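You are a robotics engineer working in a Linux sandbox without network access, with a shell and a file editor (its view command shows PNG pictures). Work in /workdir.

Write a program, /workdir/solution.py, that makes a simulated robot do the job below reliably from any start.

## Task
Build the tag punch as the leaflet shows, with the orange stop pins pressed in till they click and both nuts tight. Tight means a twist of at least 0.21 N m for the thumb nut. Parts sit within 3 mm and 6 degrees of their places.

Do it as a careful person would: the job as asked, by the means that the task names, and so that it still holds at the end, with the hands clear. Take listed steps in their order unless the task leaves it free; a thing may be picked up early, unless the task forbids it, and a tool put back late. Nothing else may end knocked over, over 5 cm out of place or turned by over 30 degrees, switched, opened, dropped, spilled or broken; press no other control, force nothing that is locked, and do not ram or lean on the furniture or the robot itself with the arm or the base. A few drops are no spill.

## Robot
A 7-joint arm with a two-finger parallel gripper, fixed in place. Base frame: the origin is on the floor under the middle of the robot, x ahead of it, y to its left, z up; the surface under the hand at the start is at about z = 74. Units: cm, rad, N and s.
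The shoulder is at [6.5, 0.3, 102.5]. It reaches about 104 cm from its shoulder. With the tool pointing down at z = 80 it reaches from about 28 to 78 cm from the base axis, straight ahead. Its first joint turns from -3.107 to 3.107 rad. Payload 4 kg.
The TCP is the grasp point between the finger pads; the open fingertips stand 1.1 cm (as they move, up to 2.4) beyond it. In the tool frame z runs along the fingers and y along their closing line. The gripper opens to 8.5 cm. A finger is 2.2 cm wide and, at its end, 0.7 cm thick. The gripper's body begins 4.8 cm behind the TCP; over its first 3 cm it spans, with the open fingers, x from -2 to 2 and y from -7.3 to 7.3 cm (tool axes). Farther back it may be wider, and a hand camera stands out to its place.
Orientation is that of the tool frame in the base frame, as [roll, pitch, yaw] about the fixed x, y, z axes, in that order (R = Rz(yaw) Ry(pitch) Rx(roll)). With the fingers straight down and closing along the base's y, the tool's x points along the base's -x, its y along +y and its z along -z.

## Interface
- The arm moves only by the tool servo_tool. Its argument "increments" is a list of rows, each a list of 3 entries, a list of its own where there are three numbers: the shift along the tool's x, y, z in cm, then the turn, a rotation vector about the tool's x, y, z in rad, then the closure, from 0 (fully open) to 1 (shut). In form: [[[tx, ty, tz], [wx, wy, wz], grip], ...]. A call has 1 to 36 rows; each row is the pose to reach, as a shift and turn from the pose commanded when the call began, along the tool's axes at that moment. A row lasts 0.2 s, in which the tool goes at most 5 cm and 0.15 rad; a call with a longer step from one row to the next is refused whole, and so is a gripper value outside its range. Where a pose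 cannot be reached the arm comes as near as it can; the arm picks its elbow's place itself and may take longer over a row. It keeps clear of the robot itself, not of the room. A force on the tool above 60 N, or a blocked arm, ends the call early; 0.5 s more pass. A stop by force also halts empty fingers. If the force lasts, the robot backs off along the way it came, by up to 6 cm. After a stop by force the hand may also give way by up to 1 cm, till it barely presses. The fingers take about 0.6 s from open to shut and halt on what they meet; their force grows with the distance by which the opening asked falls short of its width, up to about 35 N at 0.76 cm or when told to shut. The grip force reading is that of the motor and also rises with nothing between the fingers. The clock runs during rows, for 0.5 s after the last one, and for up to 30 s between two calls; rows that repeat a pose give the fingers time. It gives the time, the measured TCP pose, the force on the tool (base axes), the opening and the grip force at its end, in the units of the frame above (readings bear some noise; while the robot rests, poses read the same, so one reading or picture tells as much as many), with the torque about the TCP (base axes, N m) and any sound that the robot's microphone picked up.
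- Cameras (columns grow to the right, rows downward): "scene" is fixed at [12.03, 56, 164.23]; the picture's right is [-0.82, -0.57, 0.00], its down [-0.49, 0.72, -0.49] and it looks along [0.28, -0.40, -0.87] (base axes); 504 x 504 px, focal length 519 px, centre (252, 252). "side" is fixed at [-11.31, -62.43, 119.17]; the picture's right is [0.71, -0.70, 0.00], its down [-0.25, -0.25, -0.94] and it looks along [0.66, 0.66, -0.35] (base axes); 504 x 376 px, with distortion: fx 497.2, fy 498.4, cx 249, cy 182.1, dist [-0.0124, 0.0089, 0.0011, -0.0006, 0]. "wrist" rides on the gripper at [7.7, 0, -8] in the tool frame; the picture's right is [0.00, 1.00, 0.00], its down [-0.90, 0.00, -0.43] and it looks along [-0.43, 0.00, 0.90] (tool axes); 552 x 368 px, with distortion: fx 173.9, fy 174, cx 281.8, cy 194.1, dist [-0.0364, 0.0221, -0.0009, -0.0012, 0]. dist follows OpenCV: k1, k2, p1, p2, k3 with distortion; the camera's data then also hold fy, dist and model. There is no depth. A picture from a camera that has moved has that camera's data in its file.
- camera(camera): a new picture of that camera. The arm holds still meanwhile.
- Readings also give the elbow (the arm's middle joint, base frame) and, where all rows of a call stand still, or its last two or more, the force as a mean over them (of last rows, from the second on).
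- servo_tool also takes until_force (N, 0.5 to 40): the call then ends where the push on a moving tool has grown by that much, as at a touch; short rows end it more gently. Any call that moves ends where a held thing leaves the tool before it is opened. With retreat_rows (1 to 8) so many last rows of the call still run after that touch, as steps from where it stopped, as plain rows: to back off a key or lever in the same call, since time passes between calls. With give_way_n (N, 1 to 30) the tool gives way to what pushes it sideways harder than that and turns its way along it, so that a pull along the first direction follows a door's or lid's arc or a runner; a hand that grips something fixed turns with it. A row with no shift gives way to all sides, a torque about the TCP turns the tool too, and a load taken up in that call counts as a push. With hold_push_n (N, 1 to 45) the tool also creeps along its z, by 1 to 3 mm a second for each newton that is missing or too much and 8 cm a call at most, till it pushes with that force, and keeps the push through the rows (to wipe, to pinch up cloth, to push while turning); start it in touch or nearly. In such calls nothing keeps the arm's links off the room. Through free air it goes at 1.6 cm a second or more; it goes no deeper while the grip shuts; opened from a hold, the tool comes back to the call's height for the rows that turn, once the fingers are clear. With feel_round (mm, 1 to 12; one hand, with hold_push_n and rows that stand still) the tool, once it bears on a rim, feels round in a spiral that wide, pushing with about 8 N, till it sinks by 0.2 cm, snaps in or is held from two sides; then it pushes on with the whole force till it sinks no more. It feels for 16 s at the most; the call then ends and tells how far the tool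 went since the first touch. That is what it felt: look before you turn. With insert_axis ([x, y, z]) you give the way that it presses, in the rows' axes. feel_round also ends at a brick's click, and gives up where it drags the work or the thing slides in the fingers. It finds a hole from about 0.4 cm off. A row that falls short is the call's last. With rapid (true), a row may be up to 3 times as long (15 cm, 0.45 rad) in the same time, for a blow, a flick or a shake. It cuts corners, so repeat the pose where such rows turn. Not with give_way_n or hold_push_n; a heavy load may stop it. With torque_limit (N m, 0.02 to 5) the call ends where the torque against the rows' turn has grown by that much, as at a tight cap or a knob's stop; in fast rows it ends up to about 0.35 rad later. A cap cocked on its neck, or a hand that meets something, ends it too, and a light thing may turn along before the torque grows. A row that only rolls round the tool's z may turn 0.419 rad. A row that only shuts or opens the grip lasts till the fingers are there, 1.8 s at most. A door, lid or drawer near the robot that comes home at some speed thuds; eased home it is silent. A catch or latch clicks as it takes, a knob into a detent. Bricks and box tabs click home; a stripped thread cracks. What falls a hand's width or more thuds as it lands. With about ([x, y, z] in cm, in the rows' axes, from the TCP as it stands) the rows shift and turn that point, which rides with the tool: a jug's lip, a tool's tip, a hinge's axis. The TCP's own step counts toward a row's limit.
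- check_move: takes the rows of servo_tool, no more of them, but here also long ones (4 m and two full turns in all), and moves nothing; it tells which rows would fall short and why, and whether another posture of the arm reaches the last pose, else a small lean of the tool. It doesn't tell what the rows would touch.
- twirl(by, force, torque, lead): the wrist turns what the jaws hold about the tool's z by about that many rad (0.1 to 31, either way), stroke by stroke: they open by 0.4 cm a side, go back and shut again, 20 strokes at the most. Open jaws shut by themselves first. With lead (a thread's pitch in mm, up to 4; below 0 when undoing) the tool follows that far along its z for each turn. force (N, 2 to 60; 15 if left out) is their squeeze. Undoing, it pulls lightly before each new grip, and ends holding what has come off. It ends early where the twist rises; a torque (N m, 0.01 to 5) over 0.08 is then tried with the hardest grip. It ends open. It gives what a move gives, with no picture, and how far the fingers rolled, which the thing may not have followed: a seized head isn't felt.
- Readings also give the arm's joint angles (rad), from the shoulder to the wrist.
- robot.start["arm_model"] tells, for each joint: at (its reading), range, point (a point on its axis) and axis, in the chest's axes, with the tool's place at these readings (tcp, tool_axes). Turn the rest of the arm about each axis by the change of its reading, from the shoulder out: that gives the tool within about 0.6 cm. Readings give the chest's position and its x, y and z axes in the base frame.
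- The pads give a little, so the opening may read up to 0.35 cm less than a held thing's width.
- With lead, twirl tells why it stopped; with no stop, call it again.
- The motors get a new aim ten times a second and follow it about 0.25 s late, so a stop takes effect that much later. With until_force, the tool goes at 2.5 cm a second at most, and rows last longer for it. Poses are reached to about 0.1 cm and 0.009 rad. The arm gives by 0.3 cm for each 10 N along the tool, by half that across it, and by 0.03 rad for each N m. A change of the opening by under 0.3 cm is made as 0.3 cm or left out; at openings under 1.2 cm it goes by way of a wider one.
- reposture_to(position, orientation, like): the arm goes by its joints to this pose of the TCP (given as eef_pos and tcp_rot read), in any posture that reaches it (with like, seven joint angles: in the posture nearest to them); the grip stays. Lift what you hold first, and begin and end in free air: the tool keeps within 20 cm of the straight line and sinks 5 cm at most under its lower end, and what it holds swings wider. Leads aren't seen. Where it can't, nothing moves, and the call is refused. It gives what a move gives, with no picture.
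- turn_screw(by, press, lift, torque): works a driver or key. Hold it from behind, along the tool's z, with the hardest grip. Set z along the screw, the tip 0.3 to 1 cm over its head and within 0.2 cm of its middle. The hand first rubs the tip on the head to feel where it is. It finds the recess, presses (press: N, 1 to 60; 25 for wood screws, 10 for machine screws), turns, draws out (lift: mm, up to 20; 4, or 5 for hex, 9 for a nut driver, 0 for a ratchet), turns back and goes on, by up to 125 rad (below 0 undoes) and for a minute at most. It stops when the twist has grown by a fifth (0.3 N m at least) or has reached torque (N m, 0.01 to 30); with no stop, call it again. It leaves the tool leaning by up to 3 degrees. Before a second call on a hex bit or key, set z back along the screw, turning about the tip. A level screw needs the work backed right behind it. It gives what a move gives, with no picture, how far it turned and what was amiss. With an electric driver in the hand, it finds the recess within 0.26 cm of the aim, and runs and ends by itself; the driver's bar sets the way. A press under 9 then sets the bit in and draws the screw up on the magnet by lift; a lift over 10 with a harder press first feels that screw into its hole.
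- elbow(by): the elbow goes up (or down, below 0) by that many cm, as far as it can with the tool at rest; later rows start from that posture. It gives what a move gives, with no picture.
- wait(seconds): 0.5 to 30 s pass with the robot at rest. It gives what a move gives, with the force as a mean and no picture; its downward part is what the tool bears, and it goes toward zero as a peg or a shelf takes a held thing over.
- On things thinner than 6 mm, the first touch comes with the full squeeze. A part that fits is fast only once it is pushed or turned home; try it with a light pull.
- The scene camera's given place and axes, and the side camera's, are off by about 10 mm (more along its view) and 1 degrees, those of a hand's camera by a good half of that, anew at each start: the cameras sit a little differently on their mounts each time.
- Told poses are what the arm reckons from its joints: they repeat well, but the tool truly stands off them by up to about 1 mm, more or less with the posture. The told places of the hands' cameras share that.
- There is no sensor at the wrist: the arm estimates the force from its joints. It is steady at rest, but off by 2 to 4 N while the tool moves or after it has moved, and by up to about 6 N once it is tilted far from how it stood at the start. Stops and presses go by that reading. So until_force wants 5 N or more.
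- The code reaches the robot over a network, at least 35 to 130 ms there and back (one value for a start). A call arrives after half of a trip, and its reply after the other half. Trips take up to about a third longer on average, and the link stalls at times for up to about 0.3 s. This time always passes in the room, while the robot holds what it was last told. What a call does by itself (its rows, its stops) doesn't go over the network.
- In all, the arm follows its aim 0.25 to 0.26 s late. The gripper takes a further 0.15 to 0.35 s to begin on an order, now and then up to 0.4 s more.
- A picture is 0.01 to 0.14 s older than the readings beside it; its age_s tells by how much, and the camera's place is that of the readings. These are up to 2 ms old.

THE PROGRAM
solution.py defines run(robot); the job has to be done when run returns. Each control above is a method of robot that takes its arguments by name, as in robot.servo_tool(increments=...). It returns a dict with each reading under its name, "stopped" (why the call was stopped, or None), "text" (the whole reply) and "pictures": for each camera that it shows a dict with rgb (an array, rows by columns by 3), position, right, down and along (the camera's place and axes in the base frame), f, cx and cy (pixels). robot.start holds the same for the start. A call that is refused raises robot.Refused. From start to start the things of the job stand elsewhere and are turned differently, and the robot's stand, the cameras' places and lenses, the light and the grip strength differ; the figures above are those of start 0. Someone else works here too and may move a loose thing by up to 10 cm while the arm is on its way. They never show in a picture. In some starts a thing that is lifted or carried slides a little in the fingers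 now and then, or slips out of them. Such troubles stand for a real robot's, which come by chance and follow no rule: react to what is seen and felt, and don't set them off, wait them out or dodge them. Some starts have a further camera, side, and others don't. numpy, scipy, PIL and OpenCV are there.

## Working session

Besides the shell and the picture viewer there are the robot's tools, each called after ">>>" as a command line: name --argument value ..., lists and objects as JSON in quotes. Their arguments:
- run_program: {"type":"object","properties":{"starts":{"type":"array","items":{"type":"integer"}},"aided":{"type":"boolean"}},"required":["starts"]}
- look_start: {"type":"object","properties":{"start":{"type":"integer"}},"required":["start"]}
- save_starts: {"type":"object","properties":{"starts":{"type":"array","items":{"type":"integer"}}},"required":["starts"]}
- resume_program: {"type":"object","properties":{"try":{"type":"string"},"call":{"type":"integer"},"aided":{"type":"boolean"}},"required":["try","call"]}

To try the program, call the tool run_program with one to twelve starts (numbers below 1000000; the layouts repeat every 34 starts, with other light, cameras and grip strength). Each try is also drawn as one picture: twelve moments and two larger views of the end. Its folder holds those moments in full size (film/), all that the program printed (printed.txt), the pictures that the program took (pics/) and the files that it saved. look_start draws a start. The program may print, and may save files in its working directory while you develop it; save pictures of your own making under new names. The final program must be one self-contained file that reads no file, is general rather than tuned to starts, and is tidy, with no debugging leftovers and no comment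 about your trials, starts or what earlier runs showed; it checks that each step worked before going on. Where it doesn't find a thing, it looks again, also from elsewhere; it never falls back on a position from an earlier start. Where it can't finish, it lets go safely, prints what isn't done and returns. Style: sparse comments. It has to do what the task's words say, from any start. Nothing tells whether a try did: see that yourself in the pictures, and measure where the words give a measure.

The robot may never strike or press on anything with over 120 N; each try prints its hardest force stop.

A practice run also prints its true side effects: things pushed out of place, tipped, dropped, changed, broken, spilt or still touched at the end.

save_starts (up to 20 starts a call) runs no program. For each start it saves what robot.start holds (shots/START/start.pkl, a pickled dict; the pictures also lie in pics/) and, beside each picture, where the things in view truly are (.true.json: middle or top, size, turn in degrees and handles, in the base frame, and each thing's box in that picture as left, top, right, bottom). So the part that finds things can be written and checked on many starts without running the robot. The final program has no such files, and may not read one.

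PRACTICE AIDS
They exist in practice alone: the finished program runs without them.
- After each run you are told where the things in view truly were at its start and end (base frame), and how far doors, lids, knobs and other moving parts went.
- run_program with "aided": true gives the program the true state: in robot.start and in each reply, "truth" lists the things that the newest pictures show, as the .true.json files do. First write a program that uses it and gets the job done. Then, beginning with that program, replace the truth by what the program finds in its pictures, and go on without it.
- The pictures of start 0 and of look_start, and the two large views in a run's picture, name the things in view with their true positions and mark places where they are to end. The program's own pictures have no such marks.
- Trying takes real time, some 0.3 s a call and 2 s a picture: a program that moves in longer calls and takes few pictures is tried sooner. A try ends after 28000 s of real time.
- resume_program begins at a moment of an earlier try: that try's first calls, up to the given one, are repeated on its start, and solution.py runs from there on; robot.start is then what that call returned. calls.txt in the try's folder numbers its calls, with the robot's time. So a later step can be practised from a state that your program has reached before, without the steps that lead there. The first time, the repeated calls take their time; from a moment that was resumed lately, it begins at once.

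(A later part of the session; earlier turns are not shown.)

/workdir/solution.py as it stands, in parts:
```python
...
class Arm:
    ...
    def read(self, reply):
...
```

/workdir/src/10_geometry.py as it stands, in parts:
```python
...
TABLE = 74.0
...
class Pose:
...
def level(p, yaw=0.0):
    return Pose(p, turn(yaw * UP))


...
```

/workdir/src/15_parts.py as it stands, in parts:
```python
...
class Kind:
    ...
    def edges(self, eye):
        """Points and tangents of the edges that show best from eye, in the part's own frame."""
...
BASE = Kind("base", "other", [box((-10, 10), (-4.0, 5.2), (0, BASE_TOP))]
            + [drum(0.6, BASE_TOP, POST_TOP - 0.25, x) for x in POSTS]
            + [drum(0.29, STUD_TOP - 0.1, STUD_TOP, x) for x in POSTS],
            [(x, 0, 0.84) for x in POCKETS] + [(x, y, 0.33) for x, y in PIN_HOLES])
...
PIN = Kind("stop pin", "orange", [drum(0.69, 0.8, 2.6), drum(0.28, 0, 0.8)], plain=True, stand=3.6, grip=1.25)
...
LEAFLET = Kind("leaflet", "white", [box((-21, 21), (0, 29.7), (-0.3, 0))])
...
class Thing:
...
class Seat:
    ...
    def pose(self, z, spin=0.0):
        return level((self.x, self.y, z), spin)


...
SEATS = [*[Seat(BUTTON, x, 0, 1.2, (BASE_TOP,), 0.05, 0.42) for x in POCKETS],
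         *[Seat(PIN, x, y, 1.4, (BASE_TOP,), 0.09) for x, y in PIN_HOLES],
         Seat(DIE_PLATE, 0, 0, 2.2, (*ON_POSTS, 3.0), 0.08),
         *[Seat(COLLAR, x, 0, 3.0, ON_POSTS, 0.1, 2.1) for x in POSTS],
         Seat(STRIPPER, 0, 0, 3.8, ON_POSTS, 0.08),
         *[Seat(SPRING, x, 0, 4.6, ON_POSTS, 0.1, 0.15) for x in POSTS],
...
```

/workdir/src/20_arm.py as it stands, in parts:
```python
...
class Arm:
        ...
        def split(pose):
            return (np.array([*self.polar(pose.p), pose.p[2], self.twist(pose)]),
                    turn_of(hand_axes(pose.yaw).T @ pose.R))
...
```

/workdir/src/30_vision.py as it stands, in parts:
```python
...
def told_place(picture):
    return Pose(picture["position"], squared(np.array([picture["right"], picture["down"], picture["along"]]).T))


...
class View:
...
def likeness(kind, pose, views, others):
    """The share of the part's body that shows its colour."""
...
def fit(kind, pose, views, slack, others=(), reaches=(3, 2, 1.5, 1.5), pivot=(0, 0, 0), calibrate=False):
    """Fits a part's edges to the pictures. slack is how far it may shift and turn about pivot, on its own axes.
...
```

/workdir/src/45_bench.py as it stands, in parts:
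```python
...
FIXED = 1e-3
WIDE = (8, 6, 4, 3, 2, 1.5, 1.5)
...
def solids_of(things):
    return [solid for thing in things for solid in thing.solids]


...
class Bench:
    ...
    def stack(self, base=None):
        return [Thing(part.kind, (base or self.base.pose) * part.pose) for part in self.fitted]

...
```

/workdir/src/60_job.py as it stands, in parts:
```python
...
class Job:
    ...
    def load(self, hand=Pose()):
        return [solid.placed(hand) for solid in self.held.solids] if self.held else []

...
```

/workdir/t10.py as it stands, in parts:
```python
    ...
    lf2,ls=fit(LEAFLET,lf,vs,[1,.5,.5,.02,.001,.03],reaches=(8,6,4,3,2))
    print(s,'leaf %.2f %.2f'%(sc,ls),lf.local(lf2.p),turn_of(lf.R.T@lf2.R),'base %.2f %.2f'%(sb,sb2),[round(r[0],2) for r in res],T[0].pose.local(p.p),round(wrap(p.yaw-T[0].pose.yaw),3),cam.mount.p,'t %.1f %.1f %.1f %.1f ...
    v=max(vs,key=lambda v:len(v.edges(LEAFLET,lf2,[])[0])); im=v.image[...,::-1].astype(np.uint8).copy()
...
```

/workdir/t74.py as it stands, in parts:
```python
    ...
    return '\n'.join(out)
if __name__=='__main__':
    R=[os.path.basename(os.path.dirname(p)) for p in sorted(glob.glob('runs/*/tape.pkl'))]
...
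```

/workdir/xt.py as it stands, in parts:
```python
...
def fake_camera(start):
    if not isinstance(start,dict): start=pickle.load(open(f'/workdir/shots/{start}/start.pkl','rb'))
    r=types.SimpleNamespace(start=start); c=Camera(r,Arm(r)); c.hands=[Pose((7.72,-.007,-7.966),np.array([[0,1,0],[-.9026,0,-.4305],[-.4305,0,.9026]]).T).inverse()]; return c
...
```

View /workdir/v/o.png

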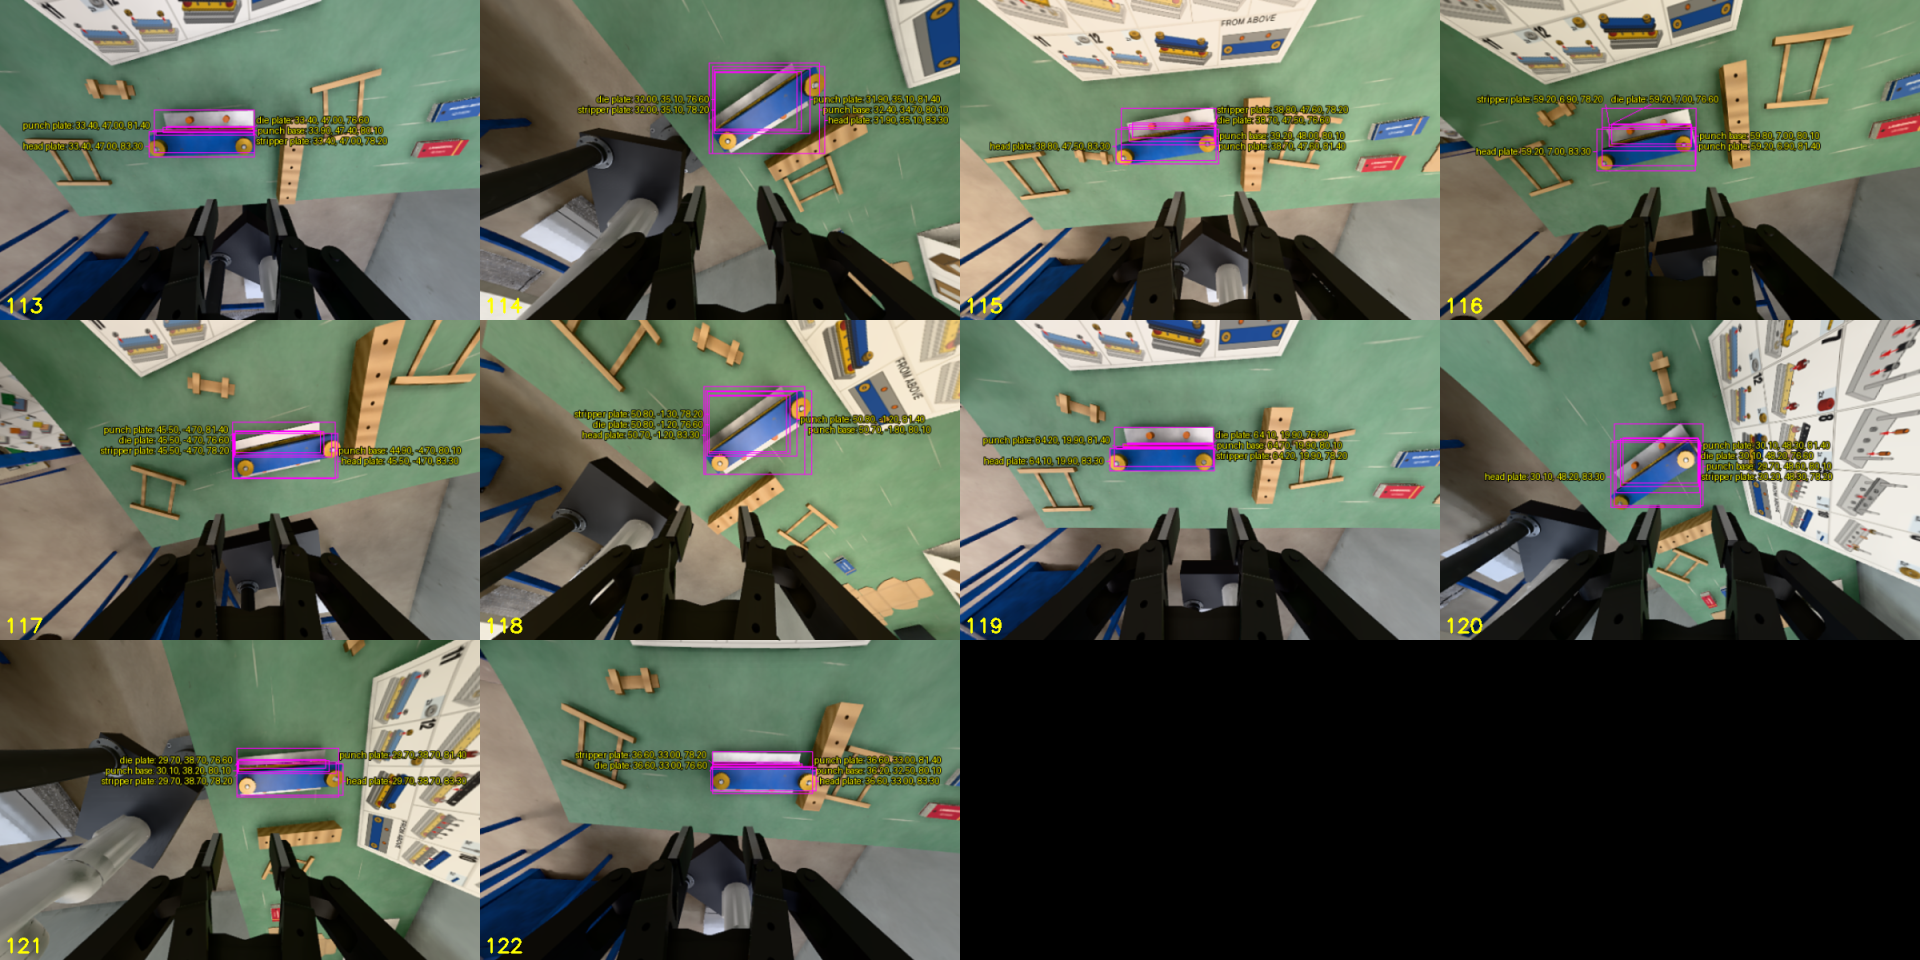

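```bash
cd /workdir && cat > verify.py <<'E'
from xt import *
import json,os
def views_of(run,cam):
    out=[]
    for f in sorted(glob.glob(f'runs/{run}/pics/*_wrist.png'),key=lambda f:int(os.path.basename(f).split('_')[0])):
        j=json.load(open(f[:-3]+'json')); j['file']=f; out.append(j)
    return out
def V(j,cam):
    j=dict(j); j['rgb']=cv2.imread(j['file'])[...,::-1]; return View(j,cam,3.6)
def check(run,x,y,deg):
    cam=fake_camera(1000); js=views_of(run,cam)
    guess=level((x,y,TABLE),np.radians(deg))*Pose((0,-0.6,0))
    first=[V(j,cam) for j in js[:16]]
    best=None
    for g in (guess,level((x,y,TABLE),np.radians(deg+180))*Pose((0,-0.6,0))):
        cam.mount=Pose(); p,s=fit(BASE,g,first,[.5,.5,.01,FIXED,FIXED,.03],(),WIDE,calibrate=True)
        if not best or s>best[1]: best=p,s,cam.mount
    base,s,cam.mount=best
    b=Bench(); b.base=Thing(BASE,base); b.leaflet=Thing(LEAFLET,Pose((0,0,-100)))
    b.fitted=[Thing(t.kind,t.pose(t.z)) for t in SEATS[:-4]]
    def local(j): 
        t=told_place(j)*cam.to_hand; return base.local(t.p)
    def meas(seat,z,cands,others):
        res=[]
        for j in cands:
            v=V(j,cam); bp,bs=fit(BASE,base,[v],[.1,.1,.003,1e-4,1e-4,.004],solids_of(b.stack()),WIDE[3:])
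            if len(v.edges(seat.kind,bp*seat.pose(z),others)[0])<12: continue
            p,s=fit(seat.kind,bp*seat.pose(z),[v],[.02,.02,.3,FIXED,FIXED,FIXED],others)
            res.append((s,bp.local(p.p)[2]-z,likeness(seat.kind,p,[v],others)))
        return res
    out=run+' base %.2f'%s
    near=[j for j in js if np.hypot(*local(j)[:2])<14 and local(j)[2]<20]
    oth=solids_of([b.base]+[t for t in b.stack() if t.kind is not PIN])
    for seat in SEATS[3:5]:
        r=[e for e in meas(seat,seat.z,near[16:44],solids_of([b.base])) if e[0]>.7 and e[2]>.6]
        out+=' | pin dz %s n%d'%(('%.2f'%np.median([e[1] for e in r])) if r else None,len(r))
    oth=solids_of([b.base]+b.stack())
    for seat in SEATS[-4:-2]:
        r=sorted(meas(seat,seat.z,near[-26:-6],oth))[::-1][:2]
        out+=' | washer %.2f dz %.2f'%r[0][:2]
    for seat in SEATS[-2:]:
        r=max(meas(seat,10.3,js[-2:],oth)); out+=' | nut %.2f dz %.2f'%r[:2]
    print(out,flush=True)
if __name__=='__main__':
    for a in eval(sys.argv[1]): check(*a)
E
python3 verify.py "[('043_start113',33.9,47.4,-49),('043_start114',32.4,34.7,-135),('043_start115',39.2,48.0,-42),('043_start116',59.8,7.0,-91),('043_start117',44.9,-4.7,86),('043_start118',50.7,-1.8,171),('043_start119',64.7,19.9,-89.5),('043_start120',29.7,48.6,51),('043_start121',30.1,38.2,-139),('043_start122',36.2,32.5,140)]"; for s in $(seq 113 122); do echo -n "$s twirls: "; grep -c twirl runs/043_start$s/calls.txt; done
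```

```text
043_start113 base 0.93 | pin dz -0.03 n19 | pin dz -0.02 n15 | washer 0.98 dz -0.06 | washer 0.92 dz -0.00 | nut 0.80 dz 0.05 | nut 0.72 dz -0.03
043_start114 base 0.93 | pin dz -0.06 n16 | pin dz -0.01 n9 | washer 0.83 dz 0.08 | washer 1.00 dz 0.01 | nut 0.93 dz -0.02 | nut 0.89 dz -0.01
043_start115 base 0.90 | pin dz -0.03 n22 | pin dz -0.07 n16 | washer 0.89 dz 0.02 | washer 0.85 dz -0.03 | nut 0.98 dz -0.01 | nut 0.73 dz 0.04
043_start116 base 0.89 | pin dz -0.04 n18 | pin dz -0.03 n17 | washer 0.92 dz -0.02 | washer 0.96 dz 0.01 | nut 1.00 dz 0.05 | nut 0.85 dz 0.03
043_start117 base 0.92 | pin dz -0.01 n20 | pin dz -0.02 n14 | washer 0.96 dz -0.07 | washer 0.96 dz -0.05 | nut 0.78 dz -0.02 | nut 0.96 dz 0.06
043_start118 base 0.92 | pin dz 0.03 n23 | pin dz 0.06 n15 | washer 0.89 dz 0.05 | washer 0.90 dz 0.07 | nut 0.87 dz -0.03 | nut 0.90 dz 0.02
043_start119 base 0.93 | pin dz -0.07 n17 | pin dz -0.03 n13 | washer 0.87 dz -0.00 | washer 0.90 dz -0.02 | nut 0.98 dz 0.01 | nut 0.72 dz 0.01
043_start120 base 0.93 | pin dz -0.07 n16 | pin dz -0.08 n19 | washer 0.89 dz 0.19 | washer 0.86 dz -0.01 | nut 0.84 dz 0.02 | nut 0.88 dz -0.01
043_start121 base 0.95 | pin dz -0.05 n23 | pin dz -0.01 n20 | washer 0.86 dz -0.01 | washer 0.87 dz -0.07 | nut 0.96 dz -0.04 | nut 0.98 dz -0.04
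043_start122 base 0.94 | pin dz 0.06 n15 | pin dz 0.07 n10 | washer 0.94 dz -0.02 | washer 0.89 dz -0.06 | nut 0.69 dz -0.03 | nut 0.94 dz 0.07
113 twirls: 10
114 twirls: 10
115 twirls: 10
116 twirls: 10
117 twirls: 10
118 twirls: 12
119 twirls: 10
120 twirls: 10
121 twirls: 10
122 twirls: 10
```

```bash
cd /workdir && cat src/40_plan.py src/50_room.py && python3 - <<'E'
import ast,re,collections
s=open('/workdir/solution.py').read(); t=ast.parse(s)
names=collections.Counter(re.findall(r'[A-Za-z_]\w*',s))
defs=[n.name for n in ast.walk(t) if isinstance(n,(ast.FunctionDef,ast.ClassDef))]+[x.id for n in t.body if isinstance(n,ast.Assign) for y in n.targets for x in ast.walk(y) if isinstance(x,ast.Name)]
print('unused',[d for d in defs if names[d]<2]); print('longest line',max(map(len,s.splitlines())))
for f in ast.walk(t):
    if isinstance(f,ast.FunctionDef):
        st={n.id for n in ast.walk(f) if isinstance(n,ast.Name) and isinstance(n.ctx,ast.Store)}; ld={n.id for n in ast.walk(f) if isinstance(n,ast.Name) and isinstance(n.ctx,ast.Load)}
        if st-ld-{'_'}: print(f.name,st-ld-{'_'})
print([l.strip() for l in s.splitlines() if re.search(r'\bopen\(|print\(|import ',l)])
E
cmp solution.py runs/043_start113/solution.py && echo same
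```

```text
# ---------------------------------------------------------------- finding things by colour

HUES = {"green": (195, 250, 0.04), "yellow": (254, 298, 0.08), "wood": (298, 323, 0.07),
        "orange": (318, 345, 0.11), "red": (343, 375, 0.14), "blue": (100, 165, 0.10)}


def ramp(value, low, high):
    return np.clip((value - low) / (high - low), 0, 1)


def colour_layers(light):
    """How much each pixel is of each colour. The green table top serves as the reference."""
    red, green, blue = light.transpose(2, 0, 1)
    mat = (green > 1.35 * red) & (green > 1.2 * blue) & (green > 0.04)
    reference = np.median(light[mat], 0) if mat.mean() > 0.01 else np.array([0.16, 0.3, 0.19])
    # A bright exposure flattens the highlights, and so shifts their hue; they are drawn out again.
    light = light * (1 + 1.5 * max(reference[1] - 0.42, 0) * ramp(light, 0.55, 1) ** 2)
    red, green, blue = (((light + 0.002) / reference * (0.52, 1, 0.63)) ** (1 / 2.2)).transpose(2, 0, 1)
    total = red + green + blue
    a, b = (red - green) / total, (blue - green) / total
    hue, strength = np.degrees(np.arctan2(b, a)), np.hypot(a, b)
    layers = {name: ((hue - low) % 360 < high - low) * ramp(strength, 0.7 * least, 1.3 * least)
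              for name, (low, high, least) in HUES.items()}
    layers["grey"] = ramp(strength, 0.075, 0.04) * ramp(total, 1.8, 2.3)
    layers["other"] = 1 - layers["green"]
    layers["timber"] = layers["wood"] + 0.5 * layers["yellow"]
    layers["white"] = ramp(strength, 0.06, 0.04) * ramp(total, 2.6, 3.2)
    layers["black"] = ramp(strength, 0.2, 0.14) * ramp(total + 5 * np.minimum(strength, 0.08), 2.45, 1.85)
    return {name: np.round(255 * layer).astype(np.uint8) for name, layer in layers.items()}


def distinct(kind, found):
    """Of these finds, each a score and a pose, those that are not in the place of an earlier one."""
    kept = []
    for entry in found:
        if all(apart(entry[1].at(kind.centre), other[1].at(kind.centre)) > 0.6 * kind.width for other in kept):
            kept.append(entry)
    return kept


class Plan:
    """Pictures laid over one another, as maps of a level above the table."""

    def __init__(self, views, middle, span, step, screens=(), covers=()):
        self.step = step
        steps = np.arange(-span, span, step)
        self.cells = np.stack(np.meshgrid(middle[0] + steps, middle[1] + steps, [TABLE]), -1)[:, :, 0]
        self.views = [(view, view.clear_of(screens, covers)) for view in views]

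    def layer(self, colour, height):
        """The share of the pictures that show this colour at each place, and the places that are seen at all."""
        total, weights = np.zeros((2, *self.cells.shape[:2]), np.float32)
        coarse = cv2.resize(self.cells, None, fx=0.25, fy=0.25) + height * UP
        for view, clear in self.views:
            sight = view.eye.p - coarse
            sharp = (sight[..., 2] / np.linalg.norm(sight, axis=2) ** 2) ** 2
            pixels, sharp = (cv2.resize(x.astype(np.float32), total.shape[::-1]) for x in (view.project(coarse), sharp))
            weight = sample(clear, pixels) * sharp
            total += weight * view.shade(pixels, colour)
            weights += weight
        return total / np.maximum(weights, 1e-9), (weights > 1e-6).astype(np.float32)

    def stencil(self, solids, reach):
        """The distance of nearby cells from the outline of these solids, seen from above."""
        n = int(reach / self.step)
        grid = np.stack(np.meshgrid(*[np.arange(-n, n + 1) * self.step] * 2, [0.0]), -1)[:, :, 0]
        return np.min([solid.distance(grid + solid.frame.p[2] * UP) for solid in solids], 0)

    def table(self):
        """The outline of the green top. Things on it may cut it into pieces, so gaps are bridged."""
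        green = cv2.morphologyEx((self.layer("green", 0)[0] > 0.5).astype(np.uint8), cv2.MORPH_OPEN, np.ones((5, 5)))
        green = cv2.morphologyEx(green, cv2.MORPH_CLOSE, np.ones((31, 31)))
        count, labels, stats, _ = cv2.connectedComponentsWithStats(green)
        if count < 2:
            raise Setback("the table is not in view")
        return cv2.convexHull(self.cells[labels == 1 + np.argmax(stats[1:, cv2.CC_STAT_AREA])][:, :2].astype(np.float32))

    def mask(self, outline):
        out = np.zeros(self.cells.shape[:2], np.uint8)
        cv2.fillConvexPoly(out, np.round((outline - self.cells[0, 0, :2]) / self.step).astype(np.int32), 1)
        return cv2.dilate(out, np.ones((int(1.5 / self.step) | 1,) * 2)) > 0

    def bare_places(self, outline):
        """Places on the table, each with its distance from the nearest thing or edge."""
        green = cv2.blur(self.layer("green", 0.3)[0], (3, 3))
        free = cv2.distanceTransform(((green > 0.6) & self.mask(outline)).astype(np.uint8), cv2.DIST_L2, 5) * self.step
        return [(place, room) for place, room in zip(self.cells[::8, ::8].reshape(-1, 3), free[::8, ::8].ravel()) if room > 4]

    def under(self, things, margin):
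        out = np.zeros(self.cells.shape[:2], bool)
        for thing in things:
            for solid in thing.solids if thing.kind is not LEAFLET else ():
                column, row = (solid.frame.p - self.cells[0, 0])[:2] / self.step
                n = (np.linalg.norm(solid.half) + margin) / self.step + 2
                near = np.s_[max(int(row - n), 0):max(int(row + n), 0), max(int(column - n), 0):max(int(column + n), 0)]
                out[near] |= solid.distance(self.cells[near] + (solid.frame.p[2] - TABLE) * UP) < margin
        return out

    def match(self, kind, rest):
        """Scores each place for a part that lies like rest, at its best yaw: its colour inside the outline, none around."""
        lying = rest.tilt > 1
        colour, seen = self.layer(kind.colour, rest.at(kind.centre)[2] + (0 if kind.plain or lying else kind.body.half[2]))
        colour += 0.5 * (1 - seen)
        best, yaws = np.full(colour.shape, -1.0), np.zeros(colour.shape)
        for yaw in np.arange(0, 2 * np.pi, 0.13) if lying else [0.0] if kind.round else np.arange(0, np.pi, 0.065):
            solids = [solid.placed(level((0, 0, 0), yaw) * rest) for solid in kind.solids]
            gap = self.stencil(solids, kind.body.half[0] + kind.body.half[1] + (3 if kind.round else 1))
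            inside, around = gap < 0, (gap > 0.25) & (gap < 1.1)
            score = cv2.filter2D(colour, -1, (inside / inside.sum() - around / around.sum()).astype(np.float32))
            yaws[score > best] = yaw
            best = np.maximum(best, score)
        return best, yaws

    def peaks(self, kind, rest, allowed, count):
        """The best matching poses among the allowed places, with their scores."""
        score, yaws = self.match(kind, rest)
        score, found = np.where(allowed, score, -1), []
        for _ in range(count):
            at = np.unravel_index(np.argmax(score), score.shape)
            pose = level(self.cells[at], yaws[at]) * rest
            found.append((float(score[at]), pose))
            score[self.under([Thing(kind, pose)], kind.width / 2 + 0.5)] = -1
        return found

    def patches(self, kind, low, high, count):
        """Where patches of a part's colour and size are, the clearest first. The masks say where to look."""
        rests = [Pose(z * UP) for z in np.arange(-1 if kind is PIN else 0, 13.6, 0.5 if kind.round else 1.0)]
        if kind is PUNCH:
            rests = [Pose(z * UP) for z in np.arange(-3, 7.6, 0.5)]
            rests += [kind.lying().moved((1.9, 0, z)) for z in (0, 0.6, 1.2, 2.2, 4.4, 7.8)]
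        found = []
        for rest in rests:
            allowed = low if rest.at(kind.centre)[2] < 6.3 else high
            if allowed.any():
                found += self.peaks(kind, rest, allowed, count)
        found.sort(key=lambda entry: -entry[0] - 0.15 * entry[1].tilt)
        return distinct(kind, [entry for entry in found if entry[0] > 0.12])[:count]

    def leaflets(self):
        """Likely poses of the white card that leans back from a line on the table."""
        slope = Pose(R=turn([1.05, 0, 0]))
        rows = [(y, self.layer("white", slope.at((0, y, 0))[2])[0]) for y in (0.8, 8, 16, 24)]
        rows.append((-1.5, self.layer("other", 0)[0]))
        n, across = int(30 / self.step), np.arange(-24.5, 25)
        found = []
        for yaw in np.arange(0, 2 * np.pi, 0.06):
            score = 0
            for y, layer in rows:
                kernel = np.zeros((2 * n + 1, 2 * n + 1), np.float32)
                points = level((0, 0, 0), yaw).at([(x, y * (0.5 if y > 0 else 1), 0) for x in across])
                column, row = np.round(points[:, :2] / self.step).astype(int).T + n
                np.add.at(kernel, (row, column), np.where(np.abs(across) < 21, 1 / 42, -1 / 8) if y > 0 else -2 / 50)
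                score += cv2.filter2D(layer, -1, kernel, borderType=cv2.BORDER_CONSTANT)
            at = np.unravel_index(np.argmax(score), score.shape)
            found.append((score[at], level(self.cells[at] + 0.5 * UP, yaw) * slope))
        return [pose for _, pose in sorted(found, key=lambda entry: -entry[0])[:12]]


# ---------------------------------------------------------------- keeping clear

class Obstacles:
    """What the hand has to keep clear of, as a cloud of points."""

    def __init__(self, things, clutter):
        solids = [(solid, {LEAFLET: 1.2, STAND: 0.25}.get(thing.kind, 0.6)) for thing in things for solid in thing.solids]
        solids += [(stud.placed(thing.pose), 0.6) for thing in things if thing.kind is BASE for stud in STUDS]
        self.points = np.vstack([clutter] + [solid.skin(spacing) for solid, spacing in solids])

    def room(self, hand, opening, load=()):
        """The least gap around the hand. The fingertips may come close to what lies under them."""
        fingers = [solid.placed(Pose((0, 0, -0.4))) for solid in finger_solids(opening)[1:]]
        body = finger_solids(opening)[:1] + HAND_BODY
        local = hand.local(self.points)
        local = local[(np.abs(local[:, :2]) < 14).all(1) & (local[:, 2] < 10) & (local[:, 2] > -38)]
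        least = 3.0
        for solids, spare in ((fingers, 0.0), (body, 0.2), (load, 0.0)):
            for solid in solids:
                least = min(least, lowest([solid], hand) - TABLE + 0.6 - 6 * spare,
                            solid.distance(local).min(initial=9) - spare)
        return least

    def least_room(self, hands, opening, load=(), enough=0.0):
        least = 3.0
        for hand in hands:
            least = min(least, self.room(hand, opening, load))
            if least < enough:
                break
        return least
unused ['__mul__', '__post_init__']
longest line 135
['from dataclasses import dataclass', 'from functools import cached_property', 'import cv2', 'import numpy as np', 'from scipy.spatial.transform import Rotation', 'print(f"Setback: {setback}.")', 'print(f"Setback: {setback}.")', 'print("Not done: " + ", ".join(undone) if undone else "The tag punch is built.")']
same
```

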